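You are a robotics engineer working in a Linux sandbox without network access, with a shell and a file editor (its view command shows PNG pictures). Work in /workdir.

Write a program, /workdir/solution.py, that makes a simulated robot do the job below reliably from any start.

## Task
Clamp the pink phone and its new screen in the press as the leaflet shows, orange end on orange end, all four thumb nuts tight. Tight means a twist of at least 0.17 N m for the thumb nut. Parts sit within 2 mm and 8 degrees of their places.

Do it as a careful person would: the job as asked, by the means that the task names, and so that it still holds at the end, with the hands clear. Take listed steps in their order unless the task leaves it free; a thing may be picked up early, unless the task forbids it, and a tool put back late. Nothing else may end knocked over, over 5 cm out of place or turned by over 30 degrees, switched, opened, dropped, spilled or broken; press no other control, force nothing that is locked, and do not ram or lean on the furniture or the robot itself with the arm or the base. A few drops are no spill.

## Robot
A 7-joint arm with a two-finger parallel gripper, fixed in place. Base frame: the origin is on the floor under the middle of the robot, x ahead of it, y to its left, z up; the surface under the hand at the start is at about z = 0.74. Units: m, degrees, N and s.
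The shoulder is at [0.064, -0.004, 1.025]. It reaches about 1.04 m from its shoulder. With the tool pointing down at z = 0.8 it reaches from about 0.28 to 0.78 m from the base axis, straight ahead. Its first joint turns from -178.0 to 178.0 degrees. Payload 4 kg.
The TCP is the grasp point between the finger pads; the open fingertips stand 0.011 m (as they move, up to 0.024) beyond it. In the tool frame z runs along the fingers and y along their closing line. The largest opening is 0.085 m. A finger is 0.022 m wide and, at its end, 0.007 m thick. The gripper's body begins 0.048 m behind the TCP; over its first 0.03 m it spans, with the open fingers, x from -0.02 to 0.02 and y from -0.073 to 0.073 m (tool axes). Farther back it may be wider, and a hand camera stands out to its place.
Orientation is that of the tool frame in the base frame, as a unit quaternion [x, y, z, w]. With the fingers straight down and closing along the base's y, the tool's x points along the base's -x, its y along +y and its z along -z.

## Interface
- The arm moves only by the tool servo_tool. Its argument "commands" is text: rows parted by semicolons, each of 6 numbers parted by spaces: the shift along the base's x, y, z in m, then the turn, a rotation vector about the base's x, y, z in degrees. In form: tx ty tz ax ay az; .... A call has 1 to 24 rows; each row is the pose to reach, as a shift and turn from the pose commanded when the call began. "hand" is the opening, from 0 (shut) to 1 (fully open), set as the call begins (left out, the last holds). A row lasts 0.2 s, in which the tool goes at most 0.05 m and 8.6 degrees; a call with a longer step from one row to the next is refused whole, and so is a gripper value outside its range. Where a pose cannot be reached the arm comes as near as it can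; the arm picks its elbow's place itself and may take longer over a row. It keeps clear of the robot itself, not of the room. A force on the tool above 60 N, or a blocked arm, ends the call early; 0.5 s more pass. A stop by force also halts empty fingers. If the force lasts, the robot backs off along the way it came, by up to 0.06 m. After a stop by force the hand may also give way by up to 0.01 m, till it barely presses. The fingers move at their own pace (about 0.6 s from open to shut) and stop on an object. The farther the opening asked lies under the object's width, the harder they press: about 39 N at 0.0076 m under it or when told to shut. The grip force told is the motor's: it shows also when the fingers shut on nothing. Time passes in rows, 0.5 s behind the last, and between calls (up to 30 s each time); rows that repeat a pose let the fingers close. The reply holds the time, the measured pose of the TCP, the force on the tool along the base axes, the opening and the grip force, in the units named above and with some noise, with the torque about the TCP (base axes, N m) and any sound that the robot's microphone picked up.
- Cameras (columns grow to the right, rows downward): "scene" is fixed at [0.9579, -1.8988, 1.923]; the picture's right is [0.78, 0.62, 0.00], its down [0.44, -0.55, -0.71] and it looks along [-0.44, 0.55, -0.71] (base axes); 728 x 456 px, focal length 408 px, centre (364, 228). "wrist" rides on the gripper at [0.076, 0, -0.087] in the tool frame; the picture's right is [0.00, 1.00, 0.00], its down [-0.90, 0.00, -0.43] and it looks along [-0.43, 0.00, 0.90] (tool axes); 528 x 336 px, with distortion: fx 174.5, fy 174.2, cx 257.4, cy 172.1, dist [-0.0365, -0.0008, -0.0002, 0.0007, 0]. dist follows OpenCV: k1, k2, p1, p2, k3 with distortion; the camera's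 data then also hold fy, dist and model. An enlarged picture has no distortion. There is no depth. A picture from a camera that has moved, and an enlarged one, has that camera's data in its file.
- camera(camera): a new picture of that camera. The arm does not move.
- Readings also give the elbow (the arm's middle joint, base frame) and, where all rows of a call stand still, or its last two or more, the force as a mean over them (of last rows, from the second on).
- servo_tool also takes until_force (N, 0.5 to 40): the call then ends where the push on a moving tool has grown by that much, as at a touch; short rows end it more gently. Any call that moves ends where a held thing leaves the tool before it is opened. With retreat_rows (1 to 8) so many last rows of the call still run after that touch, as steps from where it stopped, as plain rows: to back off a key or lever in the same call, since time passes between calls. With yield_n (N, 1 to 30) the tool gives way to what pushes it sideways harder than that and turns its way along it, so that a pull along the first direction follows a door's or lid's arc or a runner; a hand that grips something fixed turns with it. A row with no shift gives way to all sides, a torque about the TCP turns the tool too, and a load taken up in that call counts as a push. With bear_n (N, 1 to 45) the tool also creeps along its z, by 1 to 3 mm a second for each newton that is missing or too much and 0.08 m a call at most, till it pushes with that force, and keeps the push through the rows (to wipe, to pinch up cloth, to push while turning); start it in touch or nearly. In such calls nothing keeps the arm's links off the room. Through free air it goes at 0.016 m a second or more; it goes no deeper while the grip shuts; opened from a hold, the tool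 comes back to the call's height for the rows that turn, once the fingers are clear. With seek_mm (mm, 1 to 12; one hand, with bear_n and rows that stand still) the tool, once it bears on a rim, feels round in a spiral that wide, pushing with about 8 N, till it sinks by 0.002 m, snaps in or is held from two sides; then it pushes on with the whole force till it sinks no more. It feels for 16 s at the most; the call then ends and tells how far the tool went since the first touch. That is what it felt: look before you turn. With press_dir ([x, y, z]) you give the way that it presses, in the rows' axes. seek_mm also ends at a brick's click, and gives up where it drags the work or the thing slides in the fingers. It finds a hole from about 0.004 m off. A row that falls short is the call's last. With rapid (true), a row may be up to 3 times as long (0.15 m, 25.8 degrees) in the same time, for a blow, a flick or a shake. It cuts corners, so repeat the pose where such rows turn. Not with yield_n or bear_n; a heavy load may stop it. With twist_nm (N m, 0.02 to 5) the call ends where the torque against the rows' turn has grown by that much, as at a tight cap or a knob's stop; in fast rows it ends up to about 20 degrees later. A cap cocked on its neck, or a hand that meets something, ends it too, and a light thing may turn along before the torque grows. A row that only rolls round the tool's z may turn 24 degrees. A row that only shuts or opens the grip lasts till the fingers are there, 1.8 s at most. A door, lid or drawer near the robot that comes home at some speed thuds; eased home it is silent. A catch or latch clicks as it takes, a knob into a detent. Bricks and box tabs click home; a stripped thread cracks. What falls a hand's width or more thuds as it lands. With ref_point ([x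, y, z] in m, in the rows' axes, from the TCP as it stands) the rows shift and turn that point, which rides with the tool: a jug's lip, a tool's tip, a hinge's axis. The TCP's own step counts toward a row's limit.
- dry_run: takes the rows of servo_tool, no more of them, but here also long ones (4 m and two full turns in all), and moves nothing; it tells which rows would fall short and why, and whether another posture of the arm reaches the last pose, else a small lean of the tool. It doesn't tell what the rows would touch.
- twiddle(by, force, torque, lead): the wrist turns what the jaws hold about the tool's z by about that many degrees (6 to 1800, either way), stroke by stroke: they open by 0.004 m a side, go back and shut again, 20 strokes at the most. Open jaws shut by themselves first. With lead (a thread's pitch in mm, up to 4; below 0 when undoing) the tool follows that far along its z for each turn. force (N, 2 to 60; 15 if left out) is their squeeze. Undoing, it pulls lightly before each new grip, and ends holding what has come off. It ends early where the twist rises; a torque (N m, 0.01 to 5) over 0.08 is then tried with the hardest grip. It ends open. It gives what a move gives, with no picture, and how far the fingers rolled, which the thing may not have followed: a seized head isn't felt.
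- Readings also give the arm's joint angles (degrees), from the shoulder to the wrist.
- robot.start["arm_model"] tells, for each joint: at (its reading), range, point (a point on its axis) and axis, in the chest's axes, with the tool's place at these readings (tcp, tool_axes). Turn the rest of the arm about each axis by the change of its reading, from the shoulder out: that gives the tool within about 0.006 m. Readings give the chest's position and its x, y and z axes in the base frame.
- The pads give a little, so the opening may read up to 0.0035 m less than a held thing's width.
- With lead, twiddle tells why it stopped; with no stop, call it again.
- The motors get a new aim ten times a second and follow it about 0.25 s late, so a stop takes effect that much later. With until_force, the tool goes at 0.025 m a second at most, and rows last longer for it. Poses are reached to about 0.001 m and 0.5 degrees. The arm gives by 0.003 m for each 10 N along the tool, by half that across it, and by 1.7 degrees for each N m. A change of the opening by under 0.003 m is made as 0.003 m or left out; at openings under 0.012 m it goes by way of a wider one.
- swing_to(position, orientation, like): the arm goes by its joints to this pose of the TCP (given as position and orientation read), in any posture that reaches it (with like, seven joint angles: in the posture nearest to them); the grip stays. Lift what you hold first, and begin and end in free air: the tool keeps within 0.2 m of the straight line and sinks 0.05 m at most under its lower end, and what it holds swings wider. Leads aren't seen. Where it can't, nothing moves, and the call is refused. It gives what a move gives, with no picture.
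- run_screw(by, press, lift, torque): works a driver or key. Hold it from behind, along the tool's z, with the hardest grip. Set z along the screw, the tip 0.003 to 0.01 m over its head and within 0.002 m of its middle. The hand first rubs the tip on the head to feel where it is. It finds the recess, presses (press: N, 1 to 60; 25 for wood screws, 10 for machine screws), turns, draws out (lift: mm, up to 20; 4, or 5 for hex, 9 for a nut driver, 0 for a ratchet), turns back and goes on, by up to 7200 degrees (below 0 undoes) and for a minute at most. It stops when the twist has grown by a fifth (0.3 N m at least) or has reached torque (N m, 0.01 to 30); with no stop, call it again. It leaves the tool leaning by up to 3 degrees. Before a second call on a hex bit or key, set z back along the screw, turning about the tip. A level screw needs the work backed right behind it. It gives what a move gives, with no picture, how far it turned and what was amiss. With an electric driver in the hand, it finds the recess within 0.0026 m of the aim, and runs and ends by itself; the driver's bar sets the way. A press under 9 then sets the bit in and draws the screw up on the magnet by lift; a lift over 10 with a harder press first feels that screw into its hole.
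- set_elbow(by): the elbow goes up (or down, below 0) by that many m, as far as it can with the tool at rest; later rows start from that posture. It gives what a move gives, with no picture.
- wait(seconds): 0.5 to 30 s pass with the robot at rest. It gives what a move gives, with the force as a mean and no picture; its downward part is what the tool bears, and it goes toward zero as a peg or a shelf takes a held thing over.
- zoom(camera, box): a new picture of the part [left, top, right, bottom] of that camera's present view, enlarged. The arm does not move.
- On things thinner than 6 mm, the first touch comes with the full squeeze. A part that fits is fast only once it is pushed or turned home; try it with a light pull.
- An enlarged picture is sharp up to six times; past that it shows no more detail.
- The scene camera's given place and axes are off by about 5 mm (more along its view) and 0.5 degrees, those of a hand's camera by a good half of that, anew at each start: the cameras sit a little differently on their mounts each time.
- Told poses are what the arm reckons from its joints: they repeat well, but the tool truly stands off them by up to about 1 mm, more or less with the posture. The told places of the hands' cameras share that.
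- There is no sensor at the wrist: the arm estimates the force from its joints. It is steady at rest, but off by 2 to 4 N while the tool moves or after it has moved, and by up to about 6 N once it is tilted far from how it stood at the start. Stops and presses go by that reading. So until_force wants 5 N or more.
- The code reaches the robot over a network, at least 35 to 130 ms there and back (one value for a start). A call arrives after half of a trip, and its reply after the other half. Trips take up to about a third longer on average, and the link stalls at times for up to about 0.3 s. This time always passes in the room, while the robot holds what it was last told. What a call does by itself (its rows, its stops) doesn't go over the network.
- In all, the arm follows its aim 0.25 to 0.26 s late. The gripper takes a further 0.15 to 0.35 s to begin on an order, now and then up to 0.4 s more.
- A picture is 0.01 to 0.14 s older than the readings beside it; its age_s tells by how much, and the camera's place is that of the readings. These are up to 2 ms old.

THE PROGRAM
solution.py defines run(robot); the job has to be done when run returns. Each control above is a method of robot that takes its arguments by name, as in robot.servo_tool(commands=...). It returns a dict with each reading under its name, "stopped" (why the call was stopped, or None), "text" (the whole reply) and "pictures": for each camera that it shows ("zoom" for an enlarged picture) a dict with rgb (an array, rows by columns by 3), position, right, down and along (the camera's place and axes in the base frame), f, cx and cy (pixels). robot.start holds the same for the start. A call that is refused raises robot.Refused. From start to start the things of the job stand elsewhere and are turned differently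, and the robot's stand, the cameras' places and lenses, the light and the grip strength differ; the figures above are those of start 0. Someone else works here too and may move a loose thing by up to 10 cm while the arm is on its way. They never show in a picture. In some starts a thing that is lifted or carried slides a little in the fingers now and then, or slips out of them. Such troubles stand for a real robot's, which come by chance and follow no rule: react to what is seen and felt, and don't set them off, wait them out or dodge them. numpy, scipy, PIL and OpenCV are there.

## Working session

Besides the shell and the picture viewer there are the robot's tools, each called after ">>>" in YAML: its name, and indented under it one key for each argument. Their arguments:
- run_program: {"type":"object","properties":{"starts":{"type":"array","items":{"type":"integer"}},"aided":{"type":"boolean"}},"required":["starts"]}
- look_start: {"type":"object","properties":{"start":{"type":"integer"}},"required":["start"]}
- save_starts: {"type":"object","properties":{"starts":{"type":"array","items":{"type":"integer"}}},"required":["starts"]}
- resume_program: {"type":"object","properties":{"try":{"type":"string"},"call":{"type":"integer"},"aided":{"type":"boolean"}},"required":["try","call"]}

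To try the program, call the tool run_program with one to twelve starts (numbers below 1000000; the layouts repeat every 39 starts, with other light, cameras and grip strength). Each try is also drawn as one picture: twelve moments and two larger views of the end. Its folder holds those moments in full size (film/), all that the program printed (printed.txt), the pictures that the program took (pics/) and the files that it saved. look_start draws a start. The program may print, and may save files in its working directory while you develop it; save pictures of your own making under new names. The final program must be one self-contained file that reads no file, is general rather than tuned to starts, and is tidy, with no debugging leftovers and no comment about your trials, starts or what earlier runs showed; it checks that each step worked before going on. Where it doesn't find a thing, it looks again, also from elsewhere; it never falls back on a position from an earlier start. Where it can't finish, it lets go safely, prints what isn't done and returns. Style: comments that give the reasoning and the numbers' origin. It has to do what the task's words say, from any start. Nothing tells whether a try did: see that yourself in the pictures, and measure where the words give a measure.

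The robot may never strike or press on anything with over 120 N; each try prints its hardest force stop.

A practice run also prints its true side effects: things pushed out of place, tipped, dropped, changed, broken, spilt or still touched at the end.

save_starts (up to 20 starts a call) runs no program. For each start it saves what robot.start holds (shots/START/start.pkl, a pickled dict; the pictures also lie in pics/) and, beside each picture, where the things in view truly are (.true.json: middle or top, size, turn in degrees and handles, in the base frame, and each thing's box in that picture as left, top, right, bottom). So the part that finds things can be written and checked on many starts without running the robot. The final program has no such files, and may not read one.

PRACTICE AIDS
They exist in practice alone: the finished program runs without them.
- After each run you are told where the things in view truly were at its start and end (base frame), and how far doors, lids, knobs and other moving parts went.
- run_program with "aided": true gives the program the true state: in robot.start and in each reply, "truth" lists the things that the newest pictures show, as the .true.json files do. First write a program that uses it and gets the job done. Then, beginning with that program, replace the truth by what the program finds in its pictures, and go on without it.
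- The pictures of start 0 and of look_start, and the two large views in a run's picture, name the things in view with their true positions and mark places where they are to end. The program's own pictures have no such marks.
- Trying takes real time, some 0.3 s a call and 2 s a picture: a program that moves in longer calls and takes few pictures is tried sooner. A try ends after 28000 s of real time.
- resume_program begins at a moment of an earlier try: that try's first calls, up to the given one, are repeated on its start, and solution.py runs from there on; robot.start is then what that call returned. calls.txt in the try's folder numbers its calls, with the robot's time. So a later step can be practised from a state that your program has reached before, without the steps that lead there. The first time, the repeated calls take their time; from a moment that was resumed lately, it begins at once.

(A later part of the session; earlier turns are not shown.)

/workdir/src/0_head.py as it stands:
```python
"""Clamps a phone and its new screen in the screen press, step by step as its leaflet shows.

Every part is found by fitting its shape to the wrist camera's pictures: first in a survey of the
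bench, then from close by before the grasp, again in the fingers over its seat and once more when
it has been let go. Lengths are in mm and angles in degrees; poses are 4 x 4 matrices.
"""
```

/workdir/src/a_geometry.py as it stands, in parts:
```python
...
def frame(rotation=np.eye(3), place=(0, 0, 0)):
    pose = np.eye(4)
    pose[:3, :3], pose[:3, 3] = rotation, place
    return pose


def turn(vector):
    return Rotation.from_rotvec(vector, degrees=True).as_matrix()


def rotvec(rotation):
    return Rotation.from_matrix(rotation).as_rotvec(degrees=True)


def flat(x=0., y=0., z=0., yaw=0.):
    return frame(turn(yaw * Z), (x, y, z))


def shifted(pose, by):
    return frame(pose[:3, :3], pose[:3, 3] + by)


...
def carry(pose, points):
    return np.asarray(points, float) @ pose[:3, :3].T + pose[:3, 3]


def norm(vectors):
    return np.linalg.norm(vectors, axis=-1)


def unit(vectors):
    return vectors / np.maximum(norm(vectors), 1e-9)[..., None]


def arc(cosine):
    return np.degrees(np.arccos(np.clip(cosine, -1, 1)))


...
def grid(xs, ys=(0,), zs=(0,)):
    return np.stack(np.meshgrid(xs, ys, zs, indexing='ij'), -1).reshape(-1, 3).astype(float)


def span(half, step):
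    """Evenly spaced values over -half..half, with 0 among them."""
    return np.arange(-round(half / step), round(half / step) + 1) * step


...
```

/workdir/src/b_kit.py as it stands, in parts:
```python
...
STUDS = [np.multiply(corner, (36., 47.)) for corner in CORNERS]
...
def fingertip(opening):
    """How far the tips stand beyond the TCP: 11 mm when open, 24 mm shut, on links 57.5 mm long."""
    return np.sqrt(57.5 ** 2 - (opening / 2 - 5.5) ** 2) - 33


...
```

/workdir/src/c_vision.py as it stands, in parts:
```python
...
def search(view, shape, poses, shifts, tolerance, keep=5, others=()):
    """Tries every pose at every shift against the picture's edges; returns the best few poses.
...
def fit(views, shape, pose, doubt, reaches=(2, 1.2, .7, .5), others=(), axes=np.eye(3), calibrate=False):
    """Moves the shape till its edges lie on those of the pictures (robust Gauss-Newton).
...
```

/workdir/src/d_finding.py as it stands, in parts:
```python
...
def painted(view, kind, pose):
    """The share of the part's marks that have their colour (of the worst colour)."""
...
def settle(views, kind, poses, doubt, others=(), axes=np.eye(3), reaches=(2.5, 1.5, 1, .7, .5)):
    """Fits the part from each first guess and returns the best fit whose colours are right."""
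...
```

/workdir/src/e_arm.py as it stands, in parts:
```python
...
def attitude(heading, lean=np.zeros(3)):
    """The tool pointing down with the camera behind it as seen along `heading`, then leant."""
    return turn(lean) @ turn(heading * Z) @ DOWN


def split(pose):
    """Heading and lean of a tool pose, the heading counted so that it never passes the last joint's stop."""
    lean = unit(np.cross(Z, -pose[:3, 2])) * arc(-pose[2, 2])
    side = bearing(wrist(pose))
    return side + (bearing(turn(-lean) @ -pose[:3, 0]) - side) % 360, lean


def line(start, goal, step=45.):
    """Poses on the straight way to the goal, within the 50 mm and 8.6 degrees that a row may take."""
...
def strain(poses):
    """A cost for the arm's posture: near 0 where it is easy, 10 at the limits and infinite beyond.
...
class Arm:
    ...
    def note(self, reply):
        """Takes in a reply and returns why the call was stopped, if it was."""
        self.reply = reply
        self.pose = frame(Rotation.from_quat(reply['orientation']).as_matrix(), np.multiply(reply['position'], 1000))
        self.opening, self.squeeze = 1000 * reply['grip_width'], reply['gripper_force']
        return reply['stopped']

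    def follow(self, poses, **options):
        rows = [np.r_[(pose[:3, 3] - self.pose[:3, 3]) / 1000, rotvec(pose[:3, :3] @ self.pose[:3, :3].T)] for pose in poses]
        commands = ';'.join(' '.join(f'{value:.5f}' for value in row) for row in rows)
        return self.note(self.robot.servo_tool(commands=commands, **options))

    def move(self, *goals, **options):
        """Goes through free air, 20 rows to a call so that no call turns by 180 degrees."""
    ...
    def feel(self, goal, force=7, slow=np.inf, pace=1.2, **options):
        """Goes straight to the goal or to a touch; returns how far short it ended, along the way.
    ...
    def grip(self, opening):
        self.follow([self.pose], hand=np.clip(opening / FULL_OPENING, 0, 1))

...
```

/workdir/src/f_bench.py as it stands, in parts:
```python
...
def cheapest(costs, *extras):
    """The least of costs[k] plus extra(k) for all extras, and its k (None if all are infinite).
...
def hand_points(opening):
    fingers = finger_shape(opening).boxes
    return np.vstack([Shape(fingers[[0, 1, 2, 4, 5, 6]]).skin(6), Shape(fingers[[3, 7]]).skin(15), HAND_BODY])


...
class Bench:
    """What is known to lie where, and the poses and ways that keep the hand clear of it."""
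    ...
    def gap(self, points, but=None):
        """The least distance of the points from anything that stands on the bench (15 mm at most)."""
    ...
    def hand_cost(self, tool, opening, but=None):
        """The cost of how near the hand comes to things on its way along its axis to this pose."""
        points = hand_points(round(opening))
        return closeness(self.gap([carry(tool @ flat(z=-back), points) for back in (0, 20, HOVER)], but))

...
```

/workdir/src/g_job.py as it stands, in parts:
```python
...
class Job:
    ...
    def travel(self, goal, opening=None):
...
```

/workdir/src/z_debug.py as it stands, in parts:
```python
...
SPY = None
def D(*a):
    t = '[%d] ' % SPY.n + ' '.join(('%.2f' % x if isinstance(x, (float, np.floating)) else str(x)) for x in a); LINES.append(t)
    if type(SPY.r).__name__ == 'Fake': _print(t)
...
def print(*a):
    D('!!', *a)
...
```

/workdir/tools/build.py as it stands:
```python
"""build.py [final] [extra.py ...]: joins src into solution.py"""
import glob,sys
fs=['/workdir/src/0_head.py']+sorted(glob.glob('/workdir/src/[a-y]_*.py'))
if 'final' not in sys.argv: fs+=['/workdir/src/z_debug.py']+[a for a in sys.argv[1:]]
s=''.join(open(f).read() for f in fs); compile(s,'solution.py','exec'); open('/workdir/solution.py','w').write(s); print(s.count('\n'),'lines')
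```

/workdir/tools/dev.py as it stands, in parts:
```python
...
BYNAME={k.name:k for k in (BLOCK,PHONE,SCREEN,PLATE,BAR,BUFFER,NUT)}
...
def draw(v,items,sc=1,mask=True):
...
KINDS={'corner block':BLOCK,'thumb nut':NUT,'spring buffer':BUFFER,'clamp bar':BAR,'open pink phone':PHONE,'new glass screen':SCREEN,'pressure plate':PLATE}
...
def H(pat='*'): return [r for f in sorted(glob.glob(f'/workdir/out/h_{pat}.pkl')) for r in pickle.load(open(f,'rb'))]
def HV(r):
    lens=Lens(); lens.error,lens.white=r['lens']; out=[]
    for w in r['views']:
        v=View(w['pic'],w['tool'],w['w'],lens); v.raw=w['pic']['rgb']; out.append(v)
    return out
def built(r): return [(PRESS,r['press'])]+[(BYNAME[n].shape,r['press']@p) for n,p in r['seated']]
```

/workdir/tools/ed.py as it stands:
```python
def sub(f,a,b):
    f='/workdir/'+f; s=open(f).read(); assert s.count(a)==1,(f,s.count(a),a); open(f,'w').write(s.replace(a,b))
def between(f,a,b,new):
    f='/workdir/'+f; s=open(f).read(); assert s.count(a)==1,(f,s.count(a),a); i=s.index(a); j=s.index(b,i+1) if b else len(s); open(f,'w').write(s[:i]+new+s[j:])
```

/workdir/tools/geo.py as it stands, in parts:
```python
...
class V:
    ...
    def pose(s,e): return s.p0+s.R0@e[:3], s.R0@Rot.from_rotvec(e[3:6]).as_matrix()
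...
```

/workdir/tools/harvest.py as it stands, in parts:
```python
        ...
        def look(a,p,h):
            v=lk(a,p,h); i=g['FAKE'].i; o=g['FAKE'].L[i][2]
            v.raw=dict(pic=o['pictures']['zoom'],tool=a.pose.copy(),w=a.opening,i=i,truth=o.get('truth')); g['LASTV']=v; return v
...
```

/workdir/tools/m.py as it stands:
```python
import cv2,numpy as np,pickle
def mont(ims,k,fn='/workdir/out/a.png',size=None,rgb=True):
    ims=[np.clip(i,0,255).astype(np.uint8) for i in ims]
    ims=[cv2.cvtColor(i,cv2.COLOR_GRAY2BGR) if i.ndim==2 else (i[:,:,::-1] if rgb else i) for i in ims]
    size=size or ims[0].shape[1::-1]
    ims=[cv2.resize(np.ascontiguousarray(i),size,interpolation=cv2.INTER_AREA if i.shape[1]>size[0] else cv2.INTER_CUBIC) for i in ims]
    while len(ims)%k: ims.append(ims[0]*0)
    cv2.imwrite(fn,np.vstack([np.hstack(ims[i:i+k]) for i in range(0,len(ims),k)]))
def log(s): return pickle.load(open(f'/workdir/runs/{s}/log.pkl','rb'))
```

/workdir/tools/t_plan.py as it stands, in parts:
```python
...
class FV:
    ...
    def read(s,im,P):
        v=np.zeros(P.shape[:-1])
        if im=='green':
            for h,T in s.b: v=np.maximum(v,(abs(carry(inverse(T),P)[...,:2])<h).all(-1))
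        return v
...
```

```bash
cd /workdir && python3 - <<'E'
import pickle
for run in ('013_start2','013_start3','013_start9'):
    L=pickle.load(open(f'runs/{run}/log.pkl','rb'))
    print(run)
    for i,(n,k,o) in enumerate(L):
        if n=='twiddle': print('  tw',i,o['fingers rolled'],o['strokes'],'%.1f'%(o['position'][2]*1000),o['ft_torque'][2],(o['stopped'] or '')[:20],end=';')
        if n=='zoom' and i>1 and L[i-2][0]=='twiddle': print([(t['centre'][2],t['yaw']) for t in o['truth'] if t['name']=='thumb nut' and t['centre'][2]>.79])
print(o['text'][:100]); print([o['text'] for n,k,o in L if n=='twiddle'][-1])
E
ls runs/013_start2; tail -5 runs/013_start2/printed.txt | cut -c1-400
```

```text
013_start2
  tw 278 900.0 6 828.0 -0.02 ;  tw 279 900.0 6 825.9 0.01 ;  tw 280 285.0 4 825.6 -0.05 the twist at the wri;[(0.804, 92.0)]
  tw 296 900.0 6 826.5 0.0 ;  tw 297 900.0 6 824.9 0.03 ;  tw 298 239.0 4 825.0 -0.04 the twist at the wri;[(0.804, 29.0)]
  tw 314 900.0 6 827.2 -0.08 ;  tw 315 900.0 6 825.2 -0.12 ;  tw 316 219.0 4 824.9 -0.18 the twist at the wri;[(0.804, 0.0), (0.804, 29.0)]
  tw 332 840.0 6 826.7 -0.05 ;  tw 333 900.0 6 824.9 0.01 ;  tw 334 296.0 4 824.7 0.0 the twist at the wri;[(0.804, 0.0), (0.804, -42.0), (0.804, 29.0)]
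013_start3
  tw 340 900.0 6 827.6 0.13 ;  tw 341 790.0 5 825.6 0.14 ;  tw 342 322.0 4 824.9 0.25 the twist at the wri;[(0.804, 35.0)]
  tw 360 900.0 6 828.6 0.06 ;  tw 361 780.0 5 827.9 0.06 ;  tw 362 322.0 4 828.3 0.13 the twist at the wri;[(0.804, -174.0), (0.804, 35.0)]
  tw 378 900.0 6 828.6 0.1 ;  tw 379 900.0 6 825.4 0.24 ;  tw 380 233.0 4 825.4 0.05 the twist at the wri;[(0.804, -174.0), (0.804, -108.0), (0.804, 35.0)]
  tw 397 900.0 6 827.4 -0.05 ;  tw 398 810.0 6 826.7 0.22 ;  tw 399 322.0 4 826.3 -0.06 the twist at the wri;[(0.804, -173.0), (0.804, 130.0), (0.804, -108.0), (0.804, 36.0)]
013_start9
  tw 321 880.0 6 827.5 -0.14 ;  tw 322 900.0 6 825.0 -0.12 ;  tw 323 244.0 4 824.6 -0.19 the twist at the wri;[(0.804, -65.0)]
  tw 340 900.0 6 827.4 -0.15 ;  tw 341 900.0 6 825.6 -0.23 ;  tw 342 202.0 3 825.3 -0.37 the twist at the wri;[(0.804, -151.0), (0.804, -65.0)]
  tw 359 900.0 6 827.5 -0.23 ;  tw 360 900.0 6 824.5 -0.18 ;  tw 361 214.0 3 824.0 -0.18 the twist at the wri;[(0.804, -151.0), (0.804, -64.0), (0.804, 18.0)]
  tw 390 840.0 6 834.5 -0.06 ;  tw 391 900.0 6 832.5 -0.19 ;  tw 392 295.0 4 831.9 -0.07 the twist at the wri;[(0.804, -151.0), (0.804, -64.0), (0.804, -172.0), (0.804, 18.0)]
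time_s: 1276.7
position: [0.4265, 0.4047, 0.937]
orientation: [0.949, -0.316, -0.003, -0.009]
contac
time_s: 1274.2
position: [0.4264, 0.4045, 0.8319]
orientation: [0.949, -0.316, -0.004, -0.009]
contact_force: [-0.4, 3.7, 0.8]
mean force: [-0.27, 3.89, 0.8]
ft_torque: [-0.45, -0.09, -0.07]
grip_width: 0.0353
gripper_force: 0.0
joint angles: [53.2, 43.6, 10.4, 83.5, -9.9, 53.0, -76.6]
elbow: [0.2391, 0.2301, 1.329]
chest position: [0.0001, -0.0001, 1.0247]
chest axes: [[1.0, 0.0, 0.0], [0.0, 1.0, 0.0], [0.0, 0.0, 1.0]]
fingers rolled: 295.0
strokes: 4
stopped: the twist at the wrist rose to the torque asked for
calls.txt
dev.txt
film
film.png
log.pkl
pics
printed.txt
solution.py
cpu 41 mishaps 0 []
```

```bash
cd /workdir && cat > /tmp/x2.py <<'E'
def _run(robot):
    j=Job(robot); a=j.arm
    press=flat(435.61,392.97,754.16,-45.02)
    for k in (0,2):
        T=frame(attitude(225),carry(press,(*STUDS[k],43+2.5+fingertip(24))))
        a.move(shifted(a.pose,20*Z),shifted(T,60*Z),hand=34/85); a.feel(T,8); a.grip(0)
        def tq():
            return np.mean([robot.wait(seconds=.5)['ft_torque'][2] for _ in range(3)])
        def yaw():
            a.look(T[:3,3]-20*Z,40); return [t['yaw'] for t in SPY.truth if t['name']=='thumb nut' and norm(np.array(t['centre'][:2])*1000-T[:2,3])<10]
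        t0=tq(); P=a.pose.copy(); D('start',t0,a.squeeze,yaw())
        for by in (1,1,1,1,1,2,2,3,3,5,5):
            a.follow([a.pose@flat(yaw=by)]*2); D('%.1f'%rotvec(a.pose[:3,:3]@P[:3,:3].T)[2],tq()-t0,yaw())
        a.grip(34); a.move(shifted(T,60*Z))
E
python3 tools/build.py /tmp/x2.py
```

```text
1559 lines
```

>>> resume_program:
  try: "013_start2"
  call: 337
  aided: true

```text
start 2: the program ran to its end; ended at 1322 s after 128 calls; force stops 0; side effects: none; picture: runs/016_start2/film.png
truly, at the start (base frame, m): corner block middle [0.712, 0.204, 0.753], turned 83.0 degrees; corner block middle [0.445, 0.256, 0.752], turned 48.0 degrees; corner block middle [0.391, 0.277, 0.749], turned -117.0 degrees; corner block middle [0.532, 0.043, 0.752], turned 57.0 degrees; open pink phone middle [0.195, 0.475, 0.755], turned -43.0 degrees; new glass screen middle [0.26, 0.545, 0.753], turned -43.0 degrees; pressure plate middle [0.325, 0.614, 0.757], turned -43.0 degrees; clamp bar middle [0.621, 0.27, 0.756], turned -45.0 degrees; clamp bar middle [0.66, 0.309, 0.756], turned -45.0 degrees; spring buffer middle [0.371, 0.329, 0.745], turned -73.0 degrees; thumb nut middle [0.658, 0.163, 0.752], turned -120.0 degrees; thumb nut middle [0.43, 0.204, 0.752], turned -156.0 degrees; thumb nut middle [0.407, 0.134, 0.747], turned -92.0 degrees; screen press base middle [0.435, 0.393, 0.772], turned -45.0 degrees; screen parts board middle [0.26, 0.545, 0.746], turned -43.0 degrees
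truly, at the end (base frame, m): corner block middle [0.459, 0.325, 0.764], turned -137.0 degrees; corner block middle [0.367, 0.416, 0.764], turned 132.0 degrees; corner block middle [0.504, 0.37, 0.764], turned -45.0 degrees; corner block middle [0.411, 0.462, 0.764], turned 46.0 degrees; open pink phone middle [0.436, 0.393, 0.762], turned -45.0 degrees; pressure plate middle [0.435, 0.393, 0.774], turned -44.0 degrees; clamp bar middle [0.46, 0.368, 0.783], turned -135.0 degrees; clamp bar middle [0.41, 0.419, 0.783], turned 45.0 degrees; spring buffer middle [0.427, 0.335, 0.792], turned 176.0 degrees; spring buffer middle [0.377, 0.385, 0.792], turned -105.0 degrees; thumb nut middle [0.442, 0.452, 0.804], turned 0.0 degrees; thumb nut middle [0.427, 0.334, 0.804], turned -42.0 degrees; thumb nut middle [0.494, 0.401, 0.804], turned 88.0 degrees; thumb nut middle [0.376, 0.385, 0.804], turned 22.0 degrees; screen press base middle [0.435, 0.393, 0.772], turned -45.0 degrees; screen parts board middle [0.26, 0.545, 0.746], turned -43.0 degrees
cpu 2 mishaps 0 []
```

```bash
cd /workdir && cut -c1-100 runs/016_start2/dev.txt | sed 's/^\[[0-9]*\]//' | tr '\n' ';'
```

```text
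 start -0.05 26.00 [92.0]; -0.5 0.13 [92.0]; -1.6 0.14 [92.0]; -2.6 0.15 [91.0]; -3.3 0.13 [91.0]; -4.5 0.20 [90.0]; -6.3 0.18 [89.0]; -8.5 0.18 [89.0]; -11.3 0.15 [88.0]; -14.8 0.22 [88.0]; -19.8 0.06 [88.0]; -24.9 0.01 [88.0]; start -0.10 25.80 [29.0]; -0.6 0.19 [29.0]; -1.7 0.16 [29.0]; -2.6 0.27 [28.0]; -3.7 0.17 [28.0]; -4.6 0.25 [28.0]; -6.5 0.13 [26.0]; -8.6 0.18 [25.0]; -11.6 0.09 [23.0]; -14.5 0.24 [22.0]; -19.7 0.30 [22.0]; -24.9 0.23 [22.0];
```

```bash
cd /workdir && cat > /tmp/x2.py <<'E'
def _run(robot):
    j=Job(robot); a=j.arm
    a.look(a.pose[:3,3]-60*Z,80)
    c=min([np.array(t['centre'])*1000 for t in SPY.truth if t['name']=='thumb nut'],key=lambda c:norm(c-a.pose[:3,3]))
    T=frame(attitude(225),(*a.pose[:2,3],754+43+2.5+fingertip(24)))
    a.move(shifted(T,40*Z),hand=34/85); a.feel(T,8); a.grip(0); D('strength',a.squeeze); a.grip(32)
    def yaw():
        a.look(T[:3,3]-20*Z,40); return [t['yaw'] for t in SPY.truth if t['name']=='thumb nut' and norm(np.array(t['centre'][:2])*1000-T[:2,3])<10]
    D('first',yaw())
    for tq in (.06,.1,.14,.18,.24,.24,.3,.3,.36,.45,.6):
        o=robot.twiddle(by=-100,lead=-1,force=60); y0=yaw(); a.note(robot.servo_tool(commands='0 0 0 0 0 0',hand=32/85)); a.move(T)
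        o=robot.twiddle(by=300,lead=1,torque=tq); D('RES',tq,y0,yaw(),o['fingers rolled'],o['strokes'],(o['stopped'] or '')[-24:])
    a.note(o); a.move(shifted(a.pose,60*Z))
E
python3 tools/build.py /tmp/x2.py; for s in 2 3 9; do tail -4 runs/013_start$s/calls.txt | cut -c1-80; done
```

```text
1558 lines
334 1196.6 s twiddle
335 1197.8 s servo_tool
336 1197.8 s zoom
337 1199.0 s servo_tool
399 1265.4 s twiddle
400 1266.6 s servo_tool
401 1266.7 s zoom
402 1267.9 s servo_tool
392 1274.2 s twiddle
393 1275.4 s servo_tool
394 1275.5 s zoom
395 1276.7 s servo_tool
```

>>> resume_program:
  try: "013_start2"
  call: 337
  aided: true

```text
start 2: the program ran to its end; ended at 1570 s after 73 calls; force stops 0; side effects: none; picture: runs/017_start2/film.png
truly, at the start (base frame, m): corner block middle [0.712, 0.204, 0.753], turned 83.0 degrees; corner block middle [0.445, 0.256, 0.752], turned 48.0 degrees; corner block middle [0.391, 0.277, 0.749], turned -117.0 degrees; corner block middle [0.532, 0.043, 0.752], turned 57.0 degrees; open pink phone middle [0.195, 0.475, 0.755], turned -43.0 degrees; new glass screen middle [0.26, 0.545, 0.753], turned -43.0 degrees; pressure plate middle [0.325, 0.614, 0.757], turned -43.0 degrees; clamp bar middle [0.621, 0.27, 0.756], turned -45.0 degrees; clamp bar middle [0.66, 0.309, 0.756], turned -45.0 degrees; spring buffer middle [0.371, 0.329, 0.745], turned -73.0 degrees; thumb nut middle [0.658, 0.163, 0.752], turned -120.0 degrees; thumb nut middle [0.43, 0.204, 0.752], turned -156.0 degrees; thumb nut middle [0.407, 0.134, 0.747], turned -92.0 degrees; screen press base middle [0.435, 0.393, 0.772], turned -45.0 degrees; screen parts board middle [0.26, 0.545, 0.746], turned -43.0 degrees
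truly, at the end (base frame, m): corner block middle [0.458, 0.325, 0.764], turned -137.0 degrees; corner block middle [0.366, 0.416, 0.764], turned 132.0 degrees; corner block middle [0.503, 0.37, 0.764], turned -45.0 degrees; corner block middle [0.411, 0.462, 0.764], turned 45.0 degrees; open pink phone middle [0.435, 0.393, 0.762], turned -45.0 degrees; pressure plate middle [0.435, 0.393, 0.774], turned -44.0 degrees; clamp bar middle [0.459, 0.368, 0.783], turned -135.0 degrees; clamp bar middle [0.409, 0.419, 0.783], turned 45.0 degrees; spring buffer middle [0.427, 0.335, 0.792], turned 177.0 degrees; spring buffer middle [0.442, 0.451, 0.792], turned -40.0 degrees; thumb nut middle [0.442, 0.452, 0.804], turned 0.0 degrees; thumb nut middle [0.427, 0.334, 0.804], turned -45.0 degrees; thumb nut middle [0.493, 0.401, 0.804], turned 93.0 degrees; screen press base middle [0.435, 0.393, 0.772], turned -45.0 degrees; clamp parts board middle [0.575, 0.224, 0.746], turned -45.0 degrees; press leaflet middle [0.628, 0.561, 0.873], turned -43.0 degrees
cpu 2 mishaps 0 []
```

>>> resume_program:
  try: "013_start3"
  call: 402
  aided: true

```text
start 3: the program ran to its end; ended at 1633 s after 73 calls; force stops 0; side effects: none; picture: runs/018_start3/film.png
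truly, at the start (base frame, m): corner block middle [0.404, 0.244, 0.753], turned 147.0 degrees; corner block middle [0.379, 0.32, 0.749], turned 32.0 degrees; corner block middle [0.307, 0.419, 0.749], turned 153.0 degrees; corner block middle [0.329, 0.343, 0.749], turned -1.0 degrees; open pink phone middle [0.215, 0.538, 0.755], turned -41.0 degrees; new glass screen middle [0.278, 0.609, 0.753], turned -41.0 degrees; pressure plate middle [0.341, 0.681, 0.757], turned -41.0 degrees; clamp bar middle [0.621, 0.341, 0.756], turned -45.0 degrees; clamp bar middle [0.66, 0.38, 0.756], turned -45.0 degrees; spring buffer middle [0.264, 0.389, 0.745], turned 118.0 degrees; thumb nut middle [0.481, 0.579, 0.747], turned 75.0 degrees; thumb nut middle [0.607, 0.181, 0.752], turned 120.0 degrees; thumb nut middle [0.596, 0.263, 0.752], turned -89.0 degrees; screen parts board middle [0.278, 0.609, 0.746], turned -41.0 degrees; board cleaner bottle middle [-0.186, 0.539, 1.034], turned 45.0 degrees; screen press base middle [0.435, 0.463, 0.772], turned -45.0 degrees
truly, at the end (base frame, m): corner block middle [0.412, 0.532, 0.764], turned 45.0 degrees; corner block middle [0.503, 0.44, 0.764], turned -47.0 degrees; corner block middle [0.458, 0.395, 0.764], turned -135.0 degrees; open pink phone middle [0.435, 0.464, 0.762], turned -45.0 degrees; new glass screen middle [0.434, 0.464, 0.767], turned -45.0 degrees; pressure plate middle [0.435, 0.464, 0.774], turned -45.0 degrees; clamp bar middle [0.461, 0.438, 0.783], turned -135.0 degrees; clamp bar middle [0.41, 0.489, 0.783], turned 45.0 degrees; spring buffer middle [0.426, 0.405, 0.792], turned 141.0 degrees; spring buffer middle [0.377, 0.455, 0.792], turned -65.0 degrees; spring buffer middle [0.493,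 0.471, 0.792], turned 163.0 degrees; thumb nut middle [0.376, 0.456, 0.804], turned -173.0 degrees; thumb nut middle [0.427, 0.405, 0.804], turned 112.0 degrees; thumb nut middle [0.443, 0.522, 0.804], turned -108.0 degrees; thumb nut middle [0.493, 0.471, 0.804], turned 36.0 degrees; screen press base middle [0.435, 0.463, 0.772], turned -45.0 degrees
cpu 2 mishaps 0 []
```

```bash
cd /workdir && for r in 017_start2 018_start3; do grep -E 'RES|strength|first|SOUND|!!' runs/$r/dev.txt | cut -c1-110 | sed 's/^\[[0-9]*\]//' ; done
```

```text
 strength 26.00
 first [-42.0]
 RES 0.06 [39.0] [-23.0] 42.00 2  to the torque asked for
 RES 0.10 [76.0] [-27.0] 97.00 3  to the torque asked for
 RES 0.14 [73.0] [-31.0] 97.00 3  to the torque asked for
 RES 0.18 [69.0] [-42.0] 97.00 3  to the torque asked for
 RES 0.24 [56.0] [-38.0] 73.00 3  to the torque asked for
 RES 0.24 [62.0] [-41.0] 98.00 3  to the torque asked for
 RES 0.30 [59.0] [-45.0] 97.00 3  to the torque asked for
 RES 0.30 [54.0] [-44.0] 97.00 3  to the torque asked for
 RES 0.36 [56.0] [-47.0] 97.00 4  to the torque asked for
 RES 0.45 [46.0] [-46.0] 60.00 3  slip, at about 0.38 N m
 RES 0.60 [43.0] [-45.0] 60.00 3  slip, at about 0.44 N m
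 strength 42.50
 first [130.0]
 RES 0.06 [-139.0] [149.0] 60.00 3  to the torque asked for
 RES 0.10 [-111.0] [148.0] 73.00 3  to the torque asked for
 RES 0.14 [-113.0] [135.0] 99.00 3  to the torque asked for
 RES 0.18 [-126.0] [143.0] 73.00 3  to the torque asked for
 RES 0.24 [-117.0] [134.0] 99.00 3  to the torque asked for
 RES 0.24 [-126.0] [139.0] 73.00 3  to the torque asked for
 RES 0.30 [-121.0] [131.0] 99.00 3  to the torque asked for
 RES 0.30 [-129.0] [134.0] 99.00 3  to the torque asked for
 RES 0.36 [-126.0] [129.0] 99.00 3  to the torque asked for
 RES 0.45 [-131.0] [118.0] 99.00 3  to the torque asked for
 RES 0.60 [-146.0] [112.0] 300.00 5 
```

```bash
cd /workdir
cat > tools/t_sits.py <<'E'
exec(open('/workdir/tools/dev.py').read())
import collections
R=collections.defaultdict(list)
for r in H():
    if r['what']!='sits': continue
    k=BYNAME[r['kind']]; v=HV(r)
    ts=[t for t in r['views'][0]['truth'] or [] if KINDS.get(t['name']) is k and norm(np.array(t['centre'])*1000-r['pose'][:3,3])<2.2]
    if not ts: continue
    for name,P in (('true',r['pose']),('z3',shifted(r['pose'],-3*Z)),('z5',shifted(r['pose'],-5*Z)),('z9',shifted(r['pose'],-9*Z)),('end4',r['pose']@frame(turn(-2.1*Y),(0,0,-2.2)))):
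        if name=='end4' and not k.long: continue
        f=fit(v,k.shape,P,(.5,.5,2,1,1,1),(2,1.2,.7,.7),built(r) if name=='true' else [(s,shifted(p,P[:3,3]-r['pose'][:3,3])) for s,p in built(r)])
        R[k.name,name].append((f.support,norm(f.pose[:3,3]-P[:3,3]),abs((carry(f.pose,k.skin)-carry(P,k.skin))[:,2]).max()))
for key in sorted(R):
    a=np.array(R[key]); 
    if key[1]=='true': print(key,len(a),'min sup %.2f max d %.1f max ext %.1f'%(a[:,0].min(),a[:,1].max(),a[:,2].max()))
    else: print('   ',key[1],'pass',int(((a[:,0]>.55)&(a[:,2]<2.6)).sum()),'sup',np.percentile(a[:,0],[0,50,100]),'ext',np.percentile(a[:,2],[0,50,100]))
E
python3 tools/t_sits.py
```

```text
('buffer', 'true') 40 min sup 0.95 max d 1.8 max ext 1.8
    z3 pass 2 sup [0.53 0.96 0.98] ext [1.74 3.71 4.47]
    z5 pass 9 sup [0.5  0.57 0.98] ext [0.04 1.77 5.76]
    z9 pass 15 sup [0.43 0.52 0.97] ext [0.07 0.9  8.98]
    end4 pass 0 sup [0.9  0.94 0.95] ext [3.27 3.59 3.99]
('clamp bar', 'true') 15 min sup 0.90 max d 1.2 max ext 1.0
    z3 pass 0 sup [0.9  0.94 0.96] ext [3.07 3.22 3.51]
    z5 pass 0 sup [0.89 0.94 0.96] ext [4.7  4.98 5.24]
    z9 pass 0 sup [0.89 0.93 0.95] ext [8.1  8.45 8.88]
('corner block', 'true') 24 min sup 0.82 max d 1.1 max ext 1.0
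    z3 pass 0 sup [0.82 0.91 0.95] ext [3.03 3.62 3.9 ]
    z5 pass 1 sup [0.38 0.53 0.95] ext [0.27 1.4  5.38]
    z9 pass 0 sup [0.31 0.4  0.5 ] ext [1.23 3.37 4.55]
    end4 pass 1 sup [0.64 0.85 0.88] ext [2.24 4.58 4.98]
('phone', 'true') 6 min sup 0.85 max d 1.1 max ext 0.9
    z3 pass 0 sup [0.85 0.86 0.89] ext [3.22 3.53 3.85]
    z5 pass 0 sup [0.53 0.71 0.88] ext [0.64 5.6  6.65]
    z9 pass 5 sup [0.62 0.64 0.65] ext [0.24 1.14 4.12]
    end4 pass 1 sup [0.84 0.87 0.96] ext [2.6  3.48 5.19]
('pressure plate', 'true') 6 min sup 0.91 max d 1.5 max ext 0.7
    z3 pass 0 sup [0.87 0.94 0.96] ext [2.68 3.34 3.54]
    z5 pass 0 sup [0.87 0.94 0.96] ext [4.65 5.29 5.49]
    z9 pass 0 sup [0.42 0.91 0.95] ext [3.12 8.96 9.34]
    end4 pass 1 sup [0.87 0.9  0.91] ext [2.09 3.27 3.55]
('screen', 'true') 7 min sup 0.87 max d 0.8 max ext 1.2
    z3 pass 3 sup [0.87 0.89 0.92] ext [2.45 2.77 3.04]
    z5 pass 0 sup [0.73 0.88 0.92] ext [4.42 4.75 5.24]
    z9 pass 2 sup [0.58 0.74 0.92] ext [1.15 8.72 8.94]
('thumb nut', 'true') 14 min sup 0.81 max d 1.5 max ext 1.5
    z3 pass 0 sup [0.8  0.9  0.93] ext [2.94 3.59 4.45]
    z5 pass 0 sup [0.3  0.89 0.93] ext [1.6  5.4  5.83]
    z9 pass 0 sup [0.2  0.28 0.51] ext [0.17 1.49 7.84]
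```

```bash
cd /workdir && cat > tools/t_hand.py <<'E'
exec(open('/workdir/tools/dev.py').read())
import collections
def both(view,kind,expected,axes):
    kept = fit([view], kind.shape, expected, (1.5, .5, .3, .5, 1, 1), (1.5, 1, .7, .5), axes=axes)
    poses = [frame(turn(swing * axes[:, 1]) @ expected[:3, :3], expected[:3, 3]) for swing in span(30, 2 if kind.long else 5)]
    guesses = search(view, kind.shape, poses, grid(span(12, 1), [0], range(-4, 13)) @ axes.T, 1)
    slid = settle([view], kind, guesses, (2, .5, 2, .5, 4, 1), axes=axes, reaches=(1.5, 1, .7, .5))
    return kept,slid
out=[]; rng=np.random.default_rng(0)
for r in H():
    if r['what']!='hand' or rng.random()<.45: continue
    k=BYNAME[r['kind']]; v=HV(r)[0]; A=v.tool[:3,:3]
    ref=both(v,k,r['pose'],A)[0].pose
    for name,(dx,dz,sw) in dict(none=(0,0,0),x3=(3,0,0),x7=(-7,0,0),z2=(0,2,0),z4=(0,4,0),s4=(0,0,4),s12=(1,1,-12)).items():
        E=frame(turn(-sw*A[:,1])@r['pose'][:3,:3],r['pose'][:3,3]-dx*A[:,0]-dz*A[:,2])
        a,b=both(v,k,E,A)
        e=lambda f:np.r_[(f.pose[:3,3]-ref[:3,3])@A,(rotvec(f.pose[:3,:3]@ref[:3,:3].T)@A)[1],f.support,f.score] if f.pose is not None else np.zeros(6)
        out.append((k.name,name,e(a),e(b)))
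pickle.dump(out,open('out/t_hand.pkl','wb'))
E
cat > /tmp/a.py <<'E'
import pickle,numpy as np,collections
np.set_printoptions(precision=1,suppress=True,linewidth=200)
out=pickle.load(open('/workdir/out/t_hand.pkl','rb'))
def bad(k,e): return abs(e[0])>1 or abs(e[2])>1.5 or abs(e[3])>(1.5 if k in('phone','screen','pressure plate','clamp bar') else 4)
rules={'kept':lambda a,b:False,'slid':lambda a,b:True,'old':lambda a,b:b[4]>a[4]+.2,'s.03':lambda a,b:b[4]>a[4]+.03,'s.08':lambda a,b:b[4]>a[4]+.08,'sc':lambda a,b:b[5]>a[5]+.1*abs(a[5])}
for n,f in rules.items():
    c=collections.Counter(); t=collections.Counter()
    for k,name,a,b in out: c[name]+=bad(k,b if f(a,b) else a); t[name]+=1
    print(n,{k:int(v) for k,v in c.items()},t['none'])
for k,name,a,b in out:
    if bad(k,b) and name in('none','z4'): print(k,name,a[:4],'%.2f'%a[4],b[:4],'%.2f'%b[4])
E
time python3 tools/t_hand.py; python3 /tmp/a.py | head -40
```

```text
kept {'none': 0, 'x3': 59, 'x7': 70, 'z2': 31, 'z4': 70, 's4': 11, 's12': 70} 70
slid {'none': 5, 'x3': 4, 'x7': 4, 'z2': 4, 'z4': 4, 's4': 4, 's12': 4} 70
old {'none': 0, 'x3': 16, 'x7': 4, 'z2': 19, 'z4': 6, 's4': 4, 's12': 5} 70
s.03 {'none': 1, 'x3': 3, 'x7': 4, 'z2': 3, 'z4': 4, 's4': 2, 's12': 4} 70
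s.08 {'none': 1, 'x3': 8, 'x7': 4, 'z2': 10, 'z4': 4, 's4': 2, 's12': 4} 70
sc {'none': 1, 'x3': 3, 'x7': 4, 'z2': 4, 'z4': 4, 's4': 2, 's12': 4} 70
corner block none [0. 0. 0. 0.] 0.82 [-6.2 -0.1 11.  15. ] 0.47
corner block z4 [ 2.1 -0.1 -3.6 -1.3] 0.63 [-0.  -0.  -0.4  9. ] 0.59
screen none [0. 0. 0. 0.] 0.71 [-1.   0.1 -0.5  1.2] 0.83
screen z4 [-0.7 -0.8 -3.9  0.3] 0.39 [-1.   0.1 -0.5  1.2] 0.83
corner block none [0. 0. 0. 0.] 0.89 [-0.  -0.  -0.5 10.1] 0.64
corner block z4 [-0.5 -0.  -4.  -0.1] 0.23 [-0.  -0.  -0.5 10.1] 0.64
buffer none [0. 0. 0. 0.] 0.81 [ -3.5   0.1   2.9 -15.7] 0.75
buffer z4 [-1.1  0.2 -3.5 -0.3] 0.31 [ -3.5   0.1   2.9 -15.7] 0.75
buffer none [0. 0. 0. 0.] 0.89 [-10.2   0.7  11.4 -23.5] 0.50
real	0m28.828s
user	0m28.766s
sys	0m0.256s
```

```bash
cd /workdir && cat > /tmp/a.py <<'E'
exec(open('/workdir/tools/t_hand.py').read().split('out=[]')[0])
ims=[]
for r in H():
    if r['what']!='hand': continue
    k=BYNAME[r['kind']]; v=HV(r)[0]; A=v.tool[:3,:3]
    a,b=both(v,k,r['pose'],A)
    if b.support<a.support-.05:
        poses = [frame(turn(swing * A[:, 1]) @ r['pose'][:3, :3], r['pose'][:3, 3]) for swing in span(30, 2 if k.long else 5)]
        g=search(v,k.shape,poses,grid(span(12, 1), [0], range(-4, 13)) @ A.T, 1,keep=15)
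        print(k.name,'%.2f %.0f %.2f %.0f'%(a.support,a.score,b.support,b.score),'paint %.2f'%painted(v,k,a.pose),[int(norm(carry(p,k.skin)-carry(a.pose,k.skin)).max()) for p in g])
        if b.pose is not None: ims.append(cv2.resize(draw(v,[(k.shape,b.pose)]),(440,280)))
cv2.imwrite('out/a.png',np.vstack([np.hstack((ims+[ims[0]*0]*6)[i:i+3]) for i in (0,3)])[...,::-1])
E
python3 /tmp/a.py
```

```text
corner block 0.82 34 0.47 -1 paint 0.40 [1, 11, 14, 18, 18, 12, 19, 20, 18]
corner block 0.71 24 0.55 7 paint 0.35 [1, 1, 2, 6, 14, 7, 18, 20, 9, 19, 9, 14]
corner block 0.79 30 0.59 8 paint 0.37 [1, 14, 3, 4, 19, 18, 20, 20, 20, 20]
screen 0.78 91 0.63 49 paint 0.21 [10, 6, 2, 13, 5, 17, 21, 24, 20, 21, 22, 14, 22, 38, 26]
corner block 0.89 44 0.64 14 paint 0.35 [1, 2, 4, 1, 5, 16, 16, 19, 9, 18, 10, 9]
buffer 0.81 24 0.75 14 paint 0.94 [15, 10, 12, 18, 18]
buffer 0.89 28 0.50 3 paint 1.00 [14, 13, 20, 8, 18, 16, 18]
```

View /workdir/out/a.png

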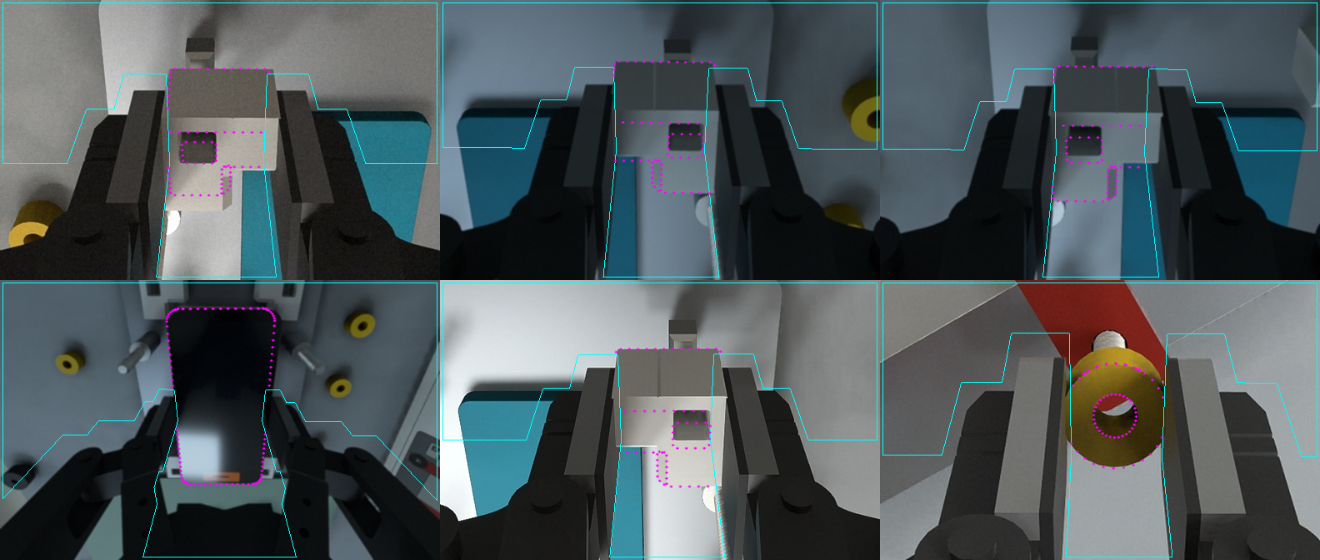

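```bash
cd /workdir && python3 - <<'E'
import sys; sys.path.insert(0,'tools')
from ed import *
between('tools/t_hand.py',"    guesses = search(","    return kept,slid","""    shifts = grid(span(12, 1), [0], range(-4, 13)) @ axes.T
    guesses = search(view, kind.shape, [expected], shifts, 1) + search(view, kind.shape, poses, shifts, 1)
    slid = max((fit([view], kind.shape, guess, (2, .5, 2, .5, 4, 1), (1.5, 1, .7, .5), axes=axes) for guess in guesses), key=lambda f: f.score)
""")
E
cat > /tmp/a.py <<'E'
import pickle,numpy as np,collections
np.set_printoptions(precision=1,suppress=True,linewidth=200)
out=pickle.load(open('/workdir/out/t_hand.pkl','rb'))
def bad(k,e): return abs(e[0])>1 or abs(e[2])>1.5 or abs(e[3])>(1.5 if k in('phone','screen','pressure plate','clamp bar') else 4)
rules={'slid':lambda a,b:True,'s.03':lambda a,b:b[4]>a[4]+.03,'s.05':lambda a,b:b[4]>a[4]+.05,'sc':lambda a,b:b[5]>a[5]+.1*abs(a[5])}
for n,f in rules.items():
    c=collections.Counter(); t=collections.Counter()
    for k,name,a,b in out: c[name]+=bad(k,b if f(a,b) else a); t[name]+=1
    print(n,{k:int(v) for k,v in c.items()},t['none'])
for k,name,a,b in out:
    if bad(k,b): print(k,name,a[:4],'%.2f'%a[4],b[:4],'%.2f'%b[4])
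E
python3 tools/t_hand.py; python3 /tmp/a.py | head -24
```

```text
slid {'none': 3, 'x3': 2, 'x7': 2, 'z2': 2, 'z4': 2, 's4': 2, 's12': 2} 70
s.03 {'none': 1, 'x3': 2, 'x7': 2, 'z2': 1, 'z4': 2, 's4': 1, 's12': 2} 70
s.05 {'none': 1, 'x3': 7, 'x7': 2, 'z2': 2, 'z4': 2, 's4': 1, 's12': 2} 70
sc {'none': 1, 'x3': 2, 'x7': 2, 'z2': 2, 'z4': 2, 's4': 1, 's12': 2} 70
screen none [0. 0. 0. 0.] 0.71 [-1.   0.1 -0.5  1.2] 0.83
screen x3 [-2.4  0.1  0.   1.6] 0.61 [-1.   0.1 -0.5  1.2] 0.83
screen x7 [ 6.8  0.1 -0.   1.3] 0.47 [-1.   0.1 -0.5  1.2] 0.83
screen z2 [-0.8  0.2 -1.3  1.7] 0.76 [-1.   0.1 -0.5  1.2] 0.83
screen z4 [-0.7 -0.8 -3.9  0.3] 0.39 [-1.   0.1 -0.5  1.2] 0.83
screen s4 [-0.3 -0.4  0.1 -2.8] 0.41 [-1.   0.1 -0.5  1.2] 0.83
screen s12 [-0.3 -1.2 -0.9 11.8] 0.26 [-1.   0.1 -0.5  1.2] 0.83
buffer none [0. 0. 0. 0.] 0.81 [ -3.5   0.1   2.9 -15.7] 0.75
buffer x3 [-3.6  0.4  0.5  0.6] 0.28 [ -3.5   0.1   2.9 -15.7] 0.75
buffer x7 [ 7.  -0.3  0.6 -0.7] 0.25 [ -4.2   0.    3.  -22. ] 0.73
buffer z2 [ 0.8 -0.1 -1.2 -0.7] 0.83 [ -4.7   0.    3.5 -23.9] 0.68
buffer z4 [-1.1  0.2 -3.5 -0.3] 0.31 [ -3.5   0.1   2.9 -15.7] 0.75
buffer s4 [-0.   0.  -0.  -1.2] 0.80 [ -3.7   0.1   3.4 -14.7] 0.63
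buffer s12 [-0.   0.5 -0.2 12.2] 0.38 [ -3.1   0.2   2.9 -12.2] 0.64
buffer none [0. 0. 0. 0.] 0.89 [-10.2   0.7  11.4 -23.5] 0.50
```

```bash
cd /workdir && grep -n '!!' runs/013_start8/dev.txt | head -3 | cut -c1-120; tail -2 runs/013_start8/calls.txt; cat > /tmp/x3.py <<'E'
def _run(robot):
    j=Job(robot); a=j.arm
    c=pickle.load(open('/workdir/out/plan_013_start8.pkl','rb')) if 0 else None
    press=np.array(PRESS_); b=j.bench=Bench(press); b.leaflets=[(h,np.array(f)) for h,f in LEAF_]
    P=np.array(PART_)
    def tr():
        a.look(a.pose[:3,3],120); return [(t['centre'],t['yaw'],t['tilt']) for t in SPY.truth if t['name']=='corner block' and t['centre'][0]>.66]
    poses=[];costs=[]
    for h,lx,ly in grid(range(0,360,15),span(45,5),span(45,5)):
        R=attitude(h,np.array([lx,ly,0.])); tips=grid((-11,0,11),(-7.5,0,7.5),[fingertip(0)])@R.T
        low=tips[tips[:,2]<tips[:,2].min()+1].mean(0)
        poses.append(frame(R,P[:3,3]+9.5*Z-low)); costs.append(np.hypot(lx,ly)+2*arc(np.hypot(R[0,1],R[1,1])))
    poses=np.array(poses)
    c,k=cheapest(np.array(costs)+np.maximum(strain(poses),strain(poses@flat(z=-30))),lambda k:b.hand_cost(poses[k],0))
    T=poses[k]; D(c,split(T),b.gap(carry(T,hand_points(0))))
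    j.travel(T@flat(z=-30),opening=.01); D(tr()); a.feel(shifted(T,-4*Z),force=5); D(a.pose[:3,3]-T[:3,3],a.reply['contact_force'])
    way=unit(carry(press,(40,-80,0))-press[:3,3])
    for n in (5,10):
        a.follow(line(a.pose,shifted(a.pose,45*way),3),bear_n=n,press_dir=[0,0,-1]); D(a.pose[:3,3]-T[:3,3],a.reply['contact_force'],tr())
    a.move(shifted(a.pose,40*Z)); D(tr())
E
python3 - <<'E'
exec(open('/workdir/tools/dev.py').read())
c=pickle.load(open('out/plan_013_start8.pkl','rb')); print(c.keys(), type(c['part']), c['press'][:3,3])
p=c['part'][1] if isinstance(c['part'],tuple) else c['part']
open('/tmp/x3.py','a').write(f"PRESS_={c['press'].tolist()}\nLEAF_={[(float(h),f.tolist()) for h,f in c['leaf']]}\nPART_={np.array(p).tolist()}\n"); print(np.array(p)[:3,3])
E
python3 tools/build.py /tmp/x3.py
```

```text
11:[62] !! Trying again: no way to take the corner block.
13:[65] !! Trying again: no way to take the corner block.
15:[68] !! Trying again: no way to take the corner block.
83 135.6 s zoom
84 137.6 s servo_tool
dict_keys(['press', 'leaf', 'loose', 'part', 'seated', 'now', 'pic', 'tool', 'lens']) <class 'tuple'> [506.52 392.56 754.46]
[785.42 485.71 749.96]
1568 lines
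```

>>> resume_program:
  try: "013_start8"
  call: 62
  aided: true

```text
start 8: the program ran to its end; ended at 135 s after 11 calls; force stops 0; side effects: none; picture: runs/019_start8/film.png
truly, at the start (base frame, m): corner block middle [0.605, 0.339, 0.753], turned 46.0 degrees; corner block middle [0.784, 0.486, 0.749], turned -70.0 degrees; corner block middle [0.422, 0.207, 0.749], turned 128.0 degrees; corner block middle [0.479, 0.287, 0.749], turned -103.0 degrees; open pink phone middle [0.253, 0.465, 0.755], turned -49.0 degrees; new glass screen middle [0.325, 0.527, 0.753], turned -49.0 degrees; pressure plate middle [0.397, 0.589, 0.757], turned -49.0 degrees; clamp bar middle [0.691, 0.27, 0.756], turned -45.0 degrees; clamp bar middle [0.73, 0.309, 0.756], turned -45.0 degrees; spring buffer middle [0.357, 0.389, 0.745], turned -126.0 degrees; spring buffer middle [0.501, 0.187, 0.75], turned 107.0 degrees; thumb nut middle [0.659, 0.395, 0.75], turned -127.0 degrees; thumb nut middle [0.594, 0.031, 0.747], turned -9.0 degrees; thumb nut middle [0.539, 0.07, 0.747], turned -10.0 degrees; small battery middle [0.707, 0.021, 0.756], turned -45.0 degrees
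truly, at the end (base frame, m): corner block middle [0.437, 0.416, 0.764], turned 135.0 degrees; open pink phone middle [0.253, 0.465, 0.755], turned -49.0 degrees; new glass screen middle [0.325, 0.527, 0.753], turned -49.0 degrees; pressure plate middle [0.397, 0.589, 0.757], turned -49.0 degrees; clamp bar middle [0.691, 0.27, 0.756], turned -45.0 degrees; clamp bar middle [0.73, 0.309, 0.756], turned -45.0 degrees; thumb nut middle [0.659, 0.395, 0.75], turned -127.0 degrees; clamp parts board middle [0.645, 0.224, 0.746], turned -45.0 degrees; screen press base middle [0.505, 0.393, 0.772], turned -45.0 degrees; press leaflet middle [0.601, 0.646, 0.873], turned -45.0 degrees; upper shell middle [0.877, 0.117, 0.755], turned -45.0 degrees; shell parts board middle [0.812, 0.051, 0.746], turned -45.0 degrees; control board middle [0.808, 0.048, 0.755], turned -45.0 degrees
cpu 1 mishaps 0 []
```

```bash
cd /workdir && cut -c1-200 runs/019_start8/dev.txt
```

```text
[0] 60.35 (np.float64(254.99999999999997), array([ 45., -10.,   0.])) 7.14
[3] [([0.784, 0.486, 0.749], -70.0, 0)]
[4] [ 1.15 -0.5  -0.68] [-0.4, -0.3, 5.2]
[6] [-13.45 -39.7   -0.48] [0.5, 3.6, 4.6] [([0.771, 0.448, 0.749], -70.0, 0)]
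[8] [-26.55 -80.9   -0.98] [-0.4, 5.2, 9.8] [([0.758, 0.407, 0.749], -70.0, 0)]
[11] [([0.757, 0.404, 0.749], -69.0, 0)]
```

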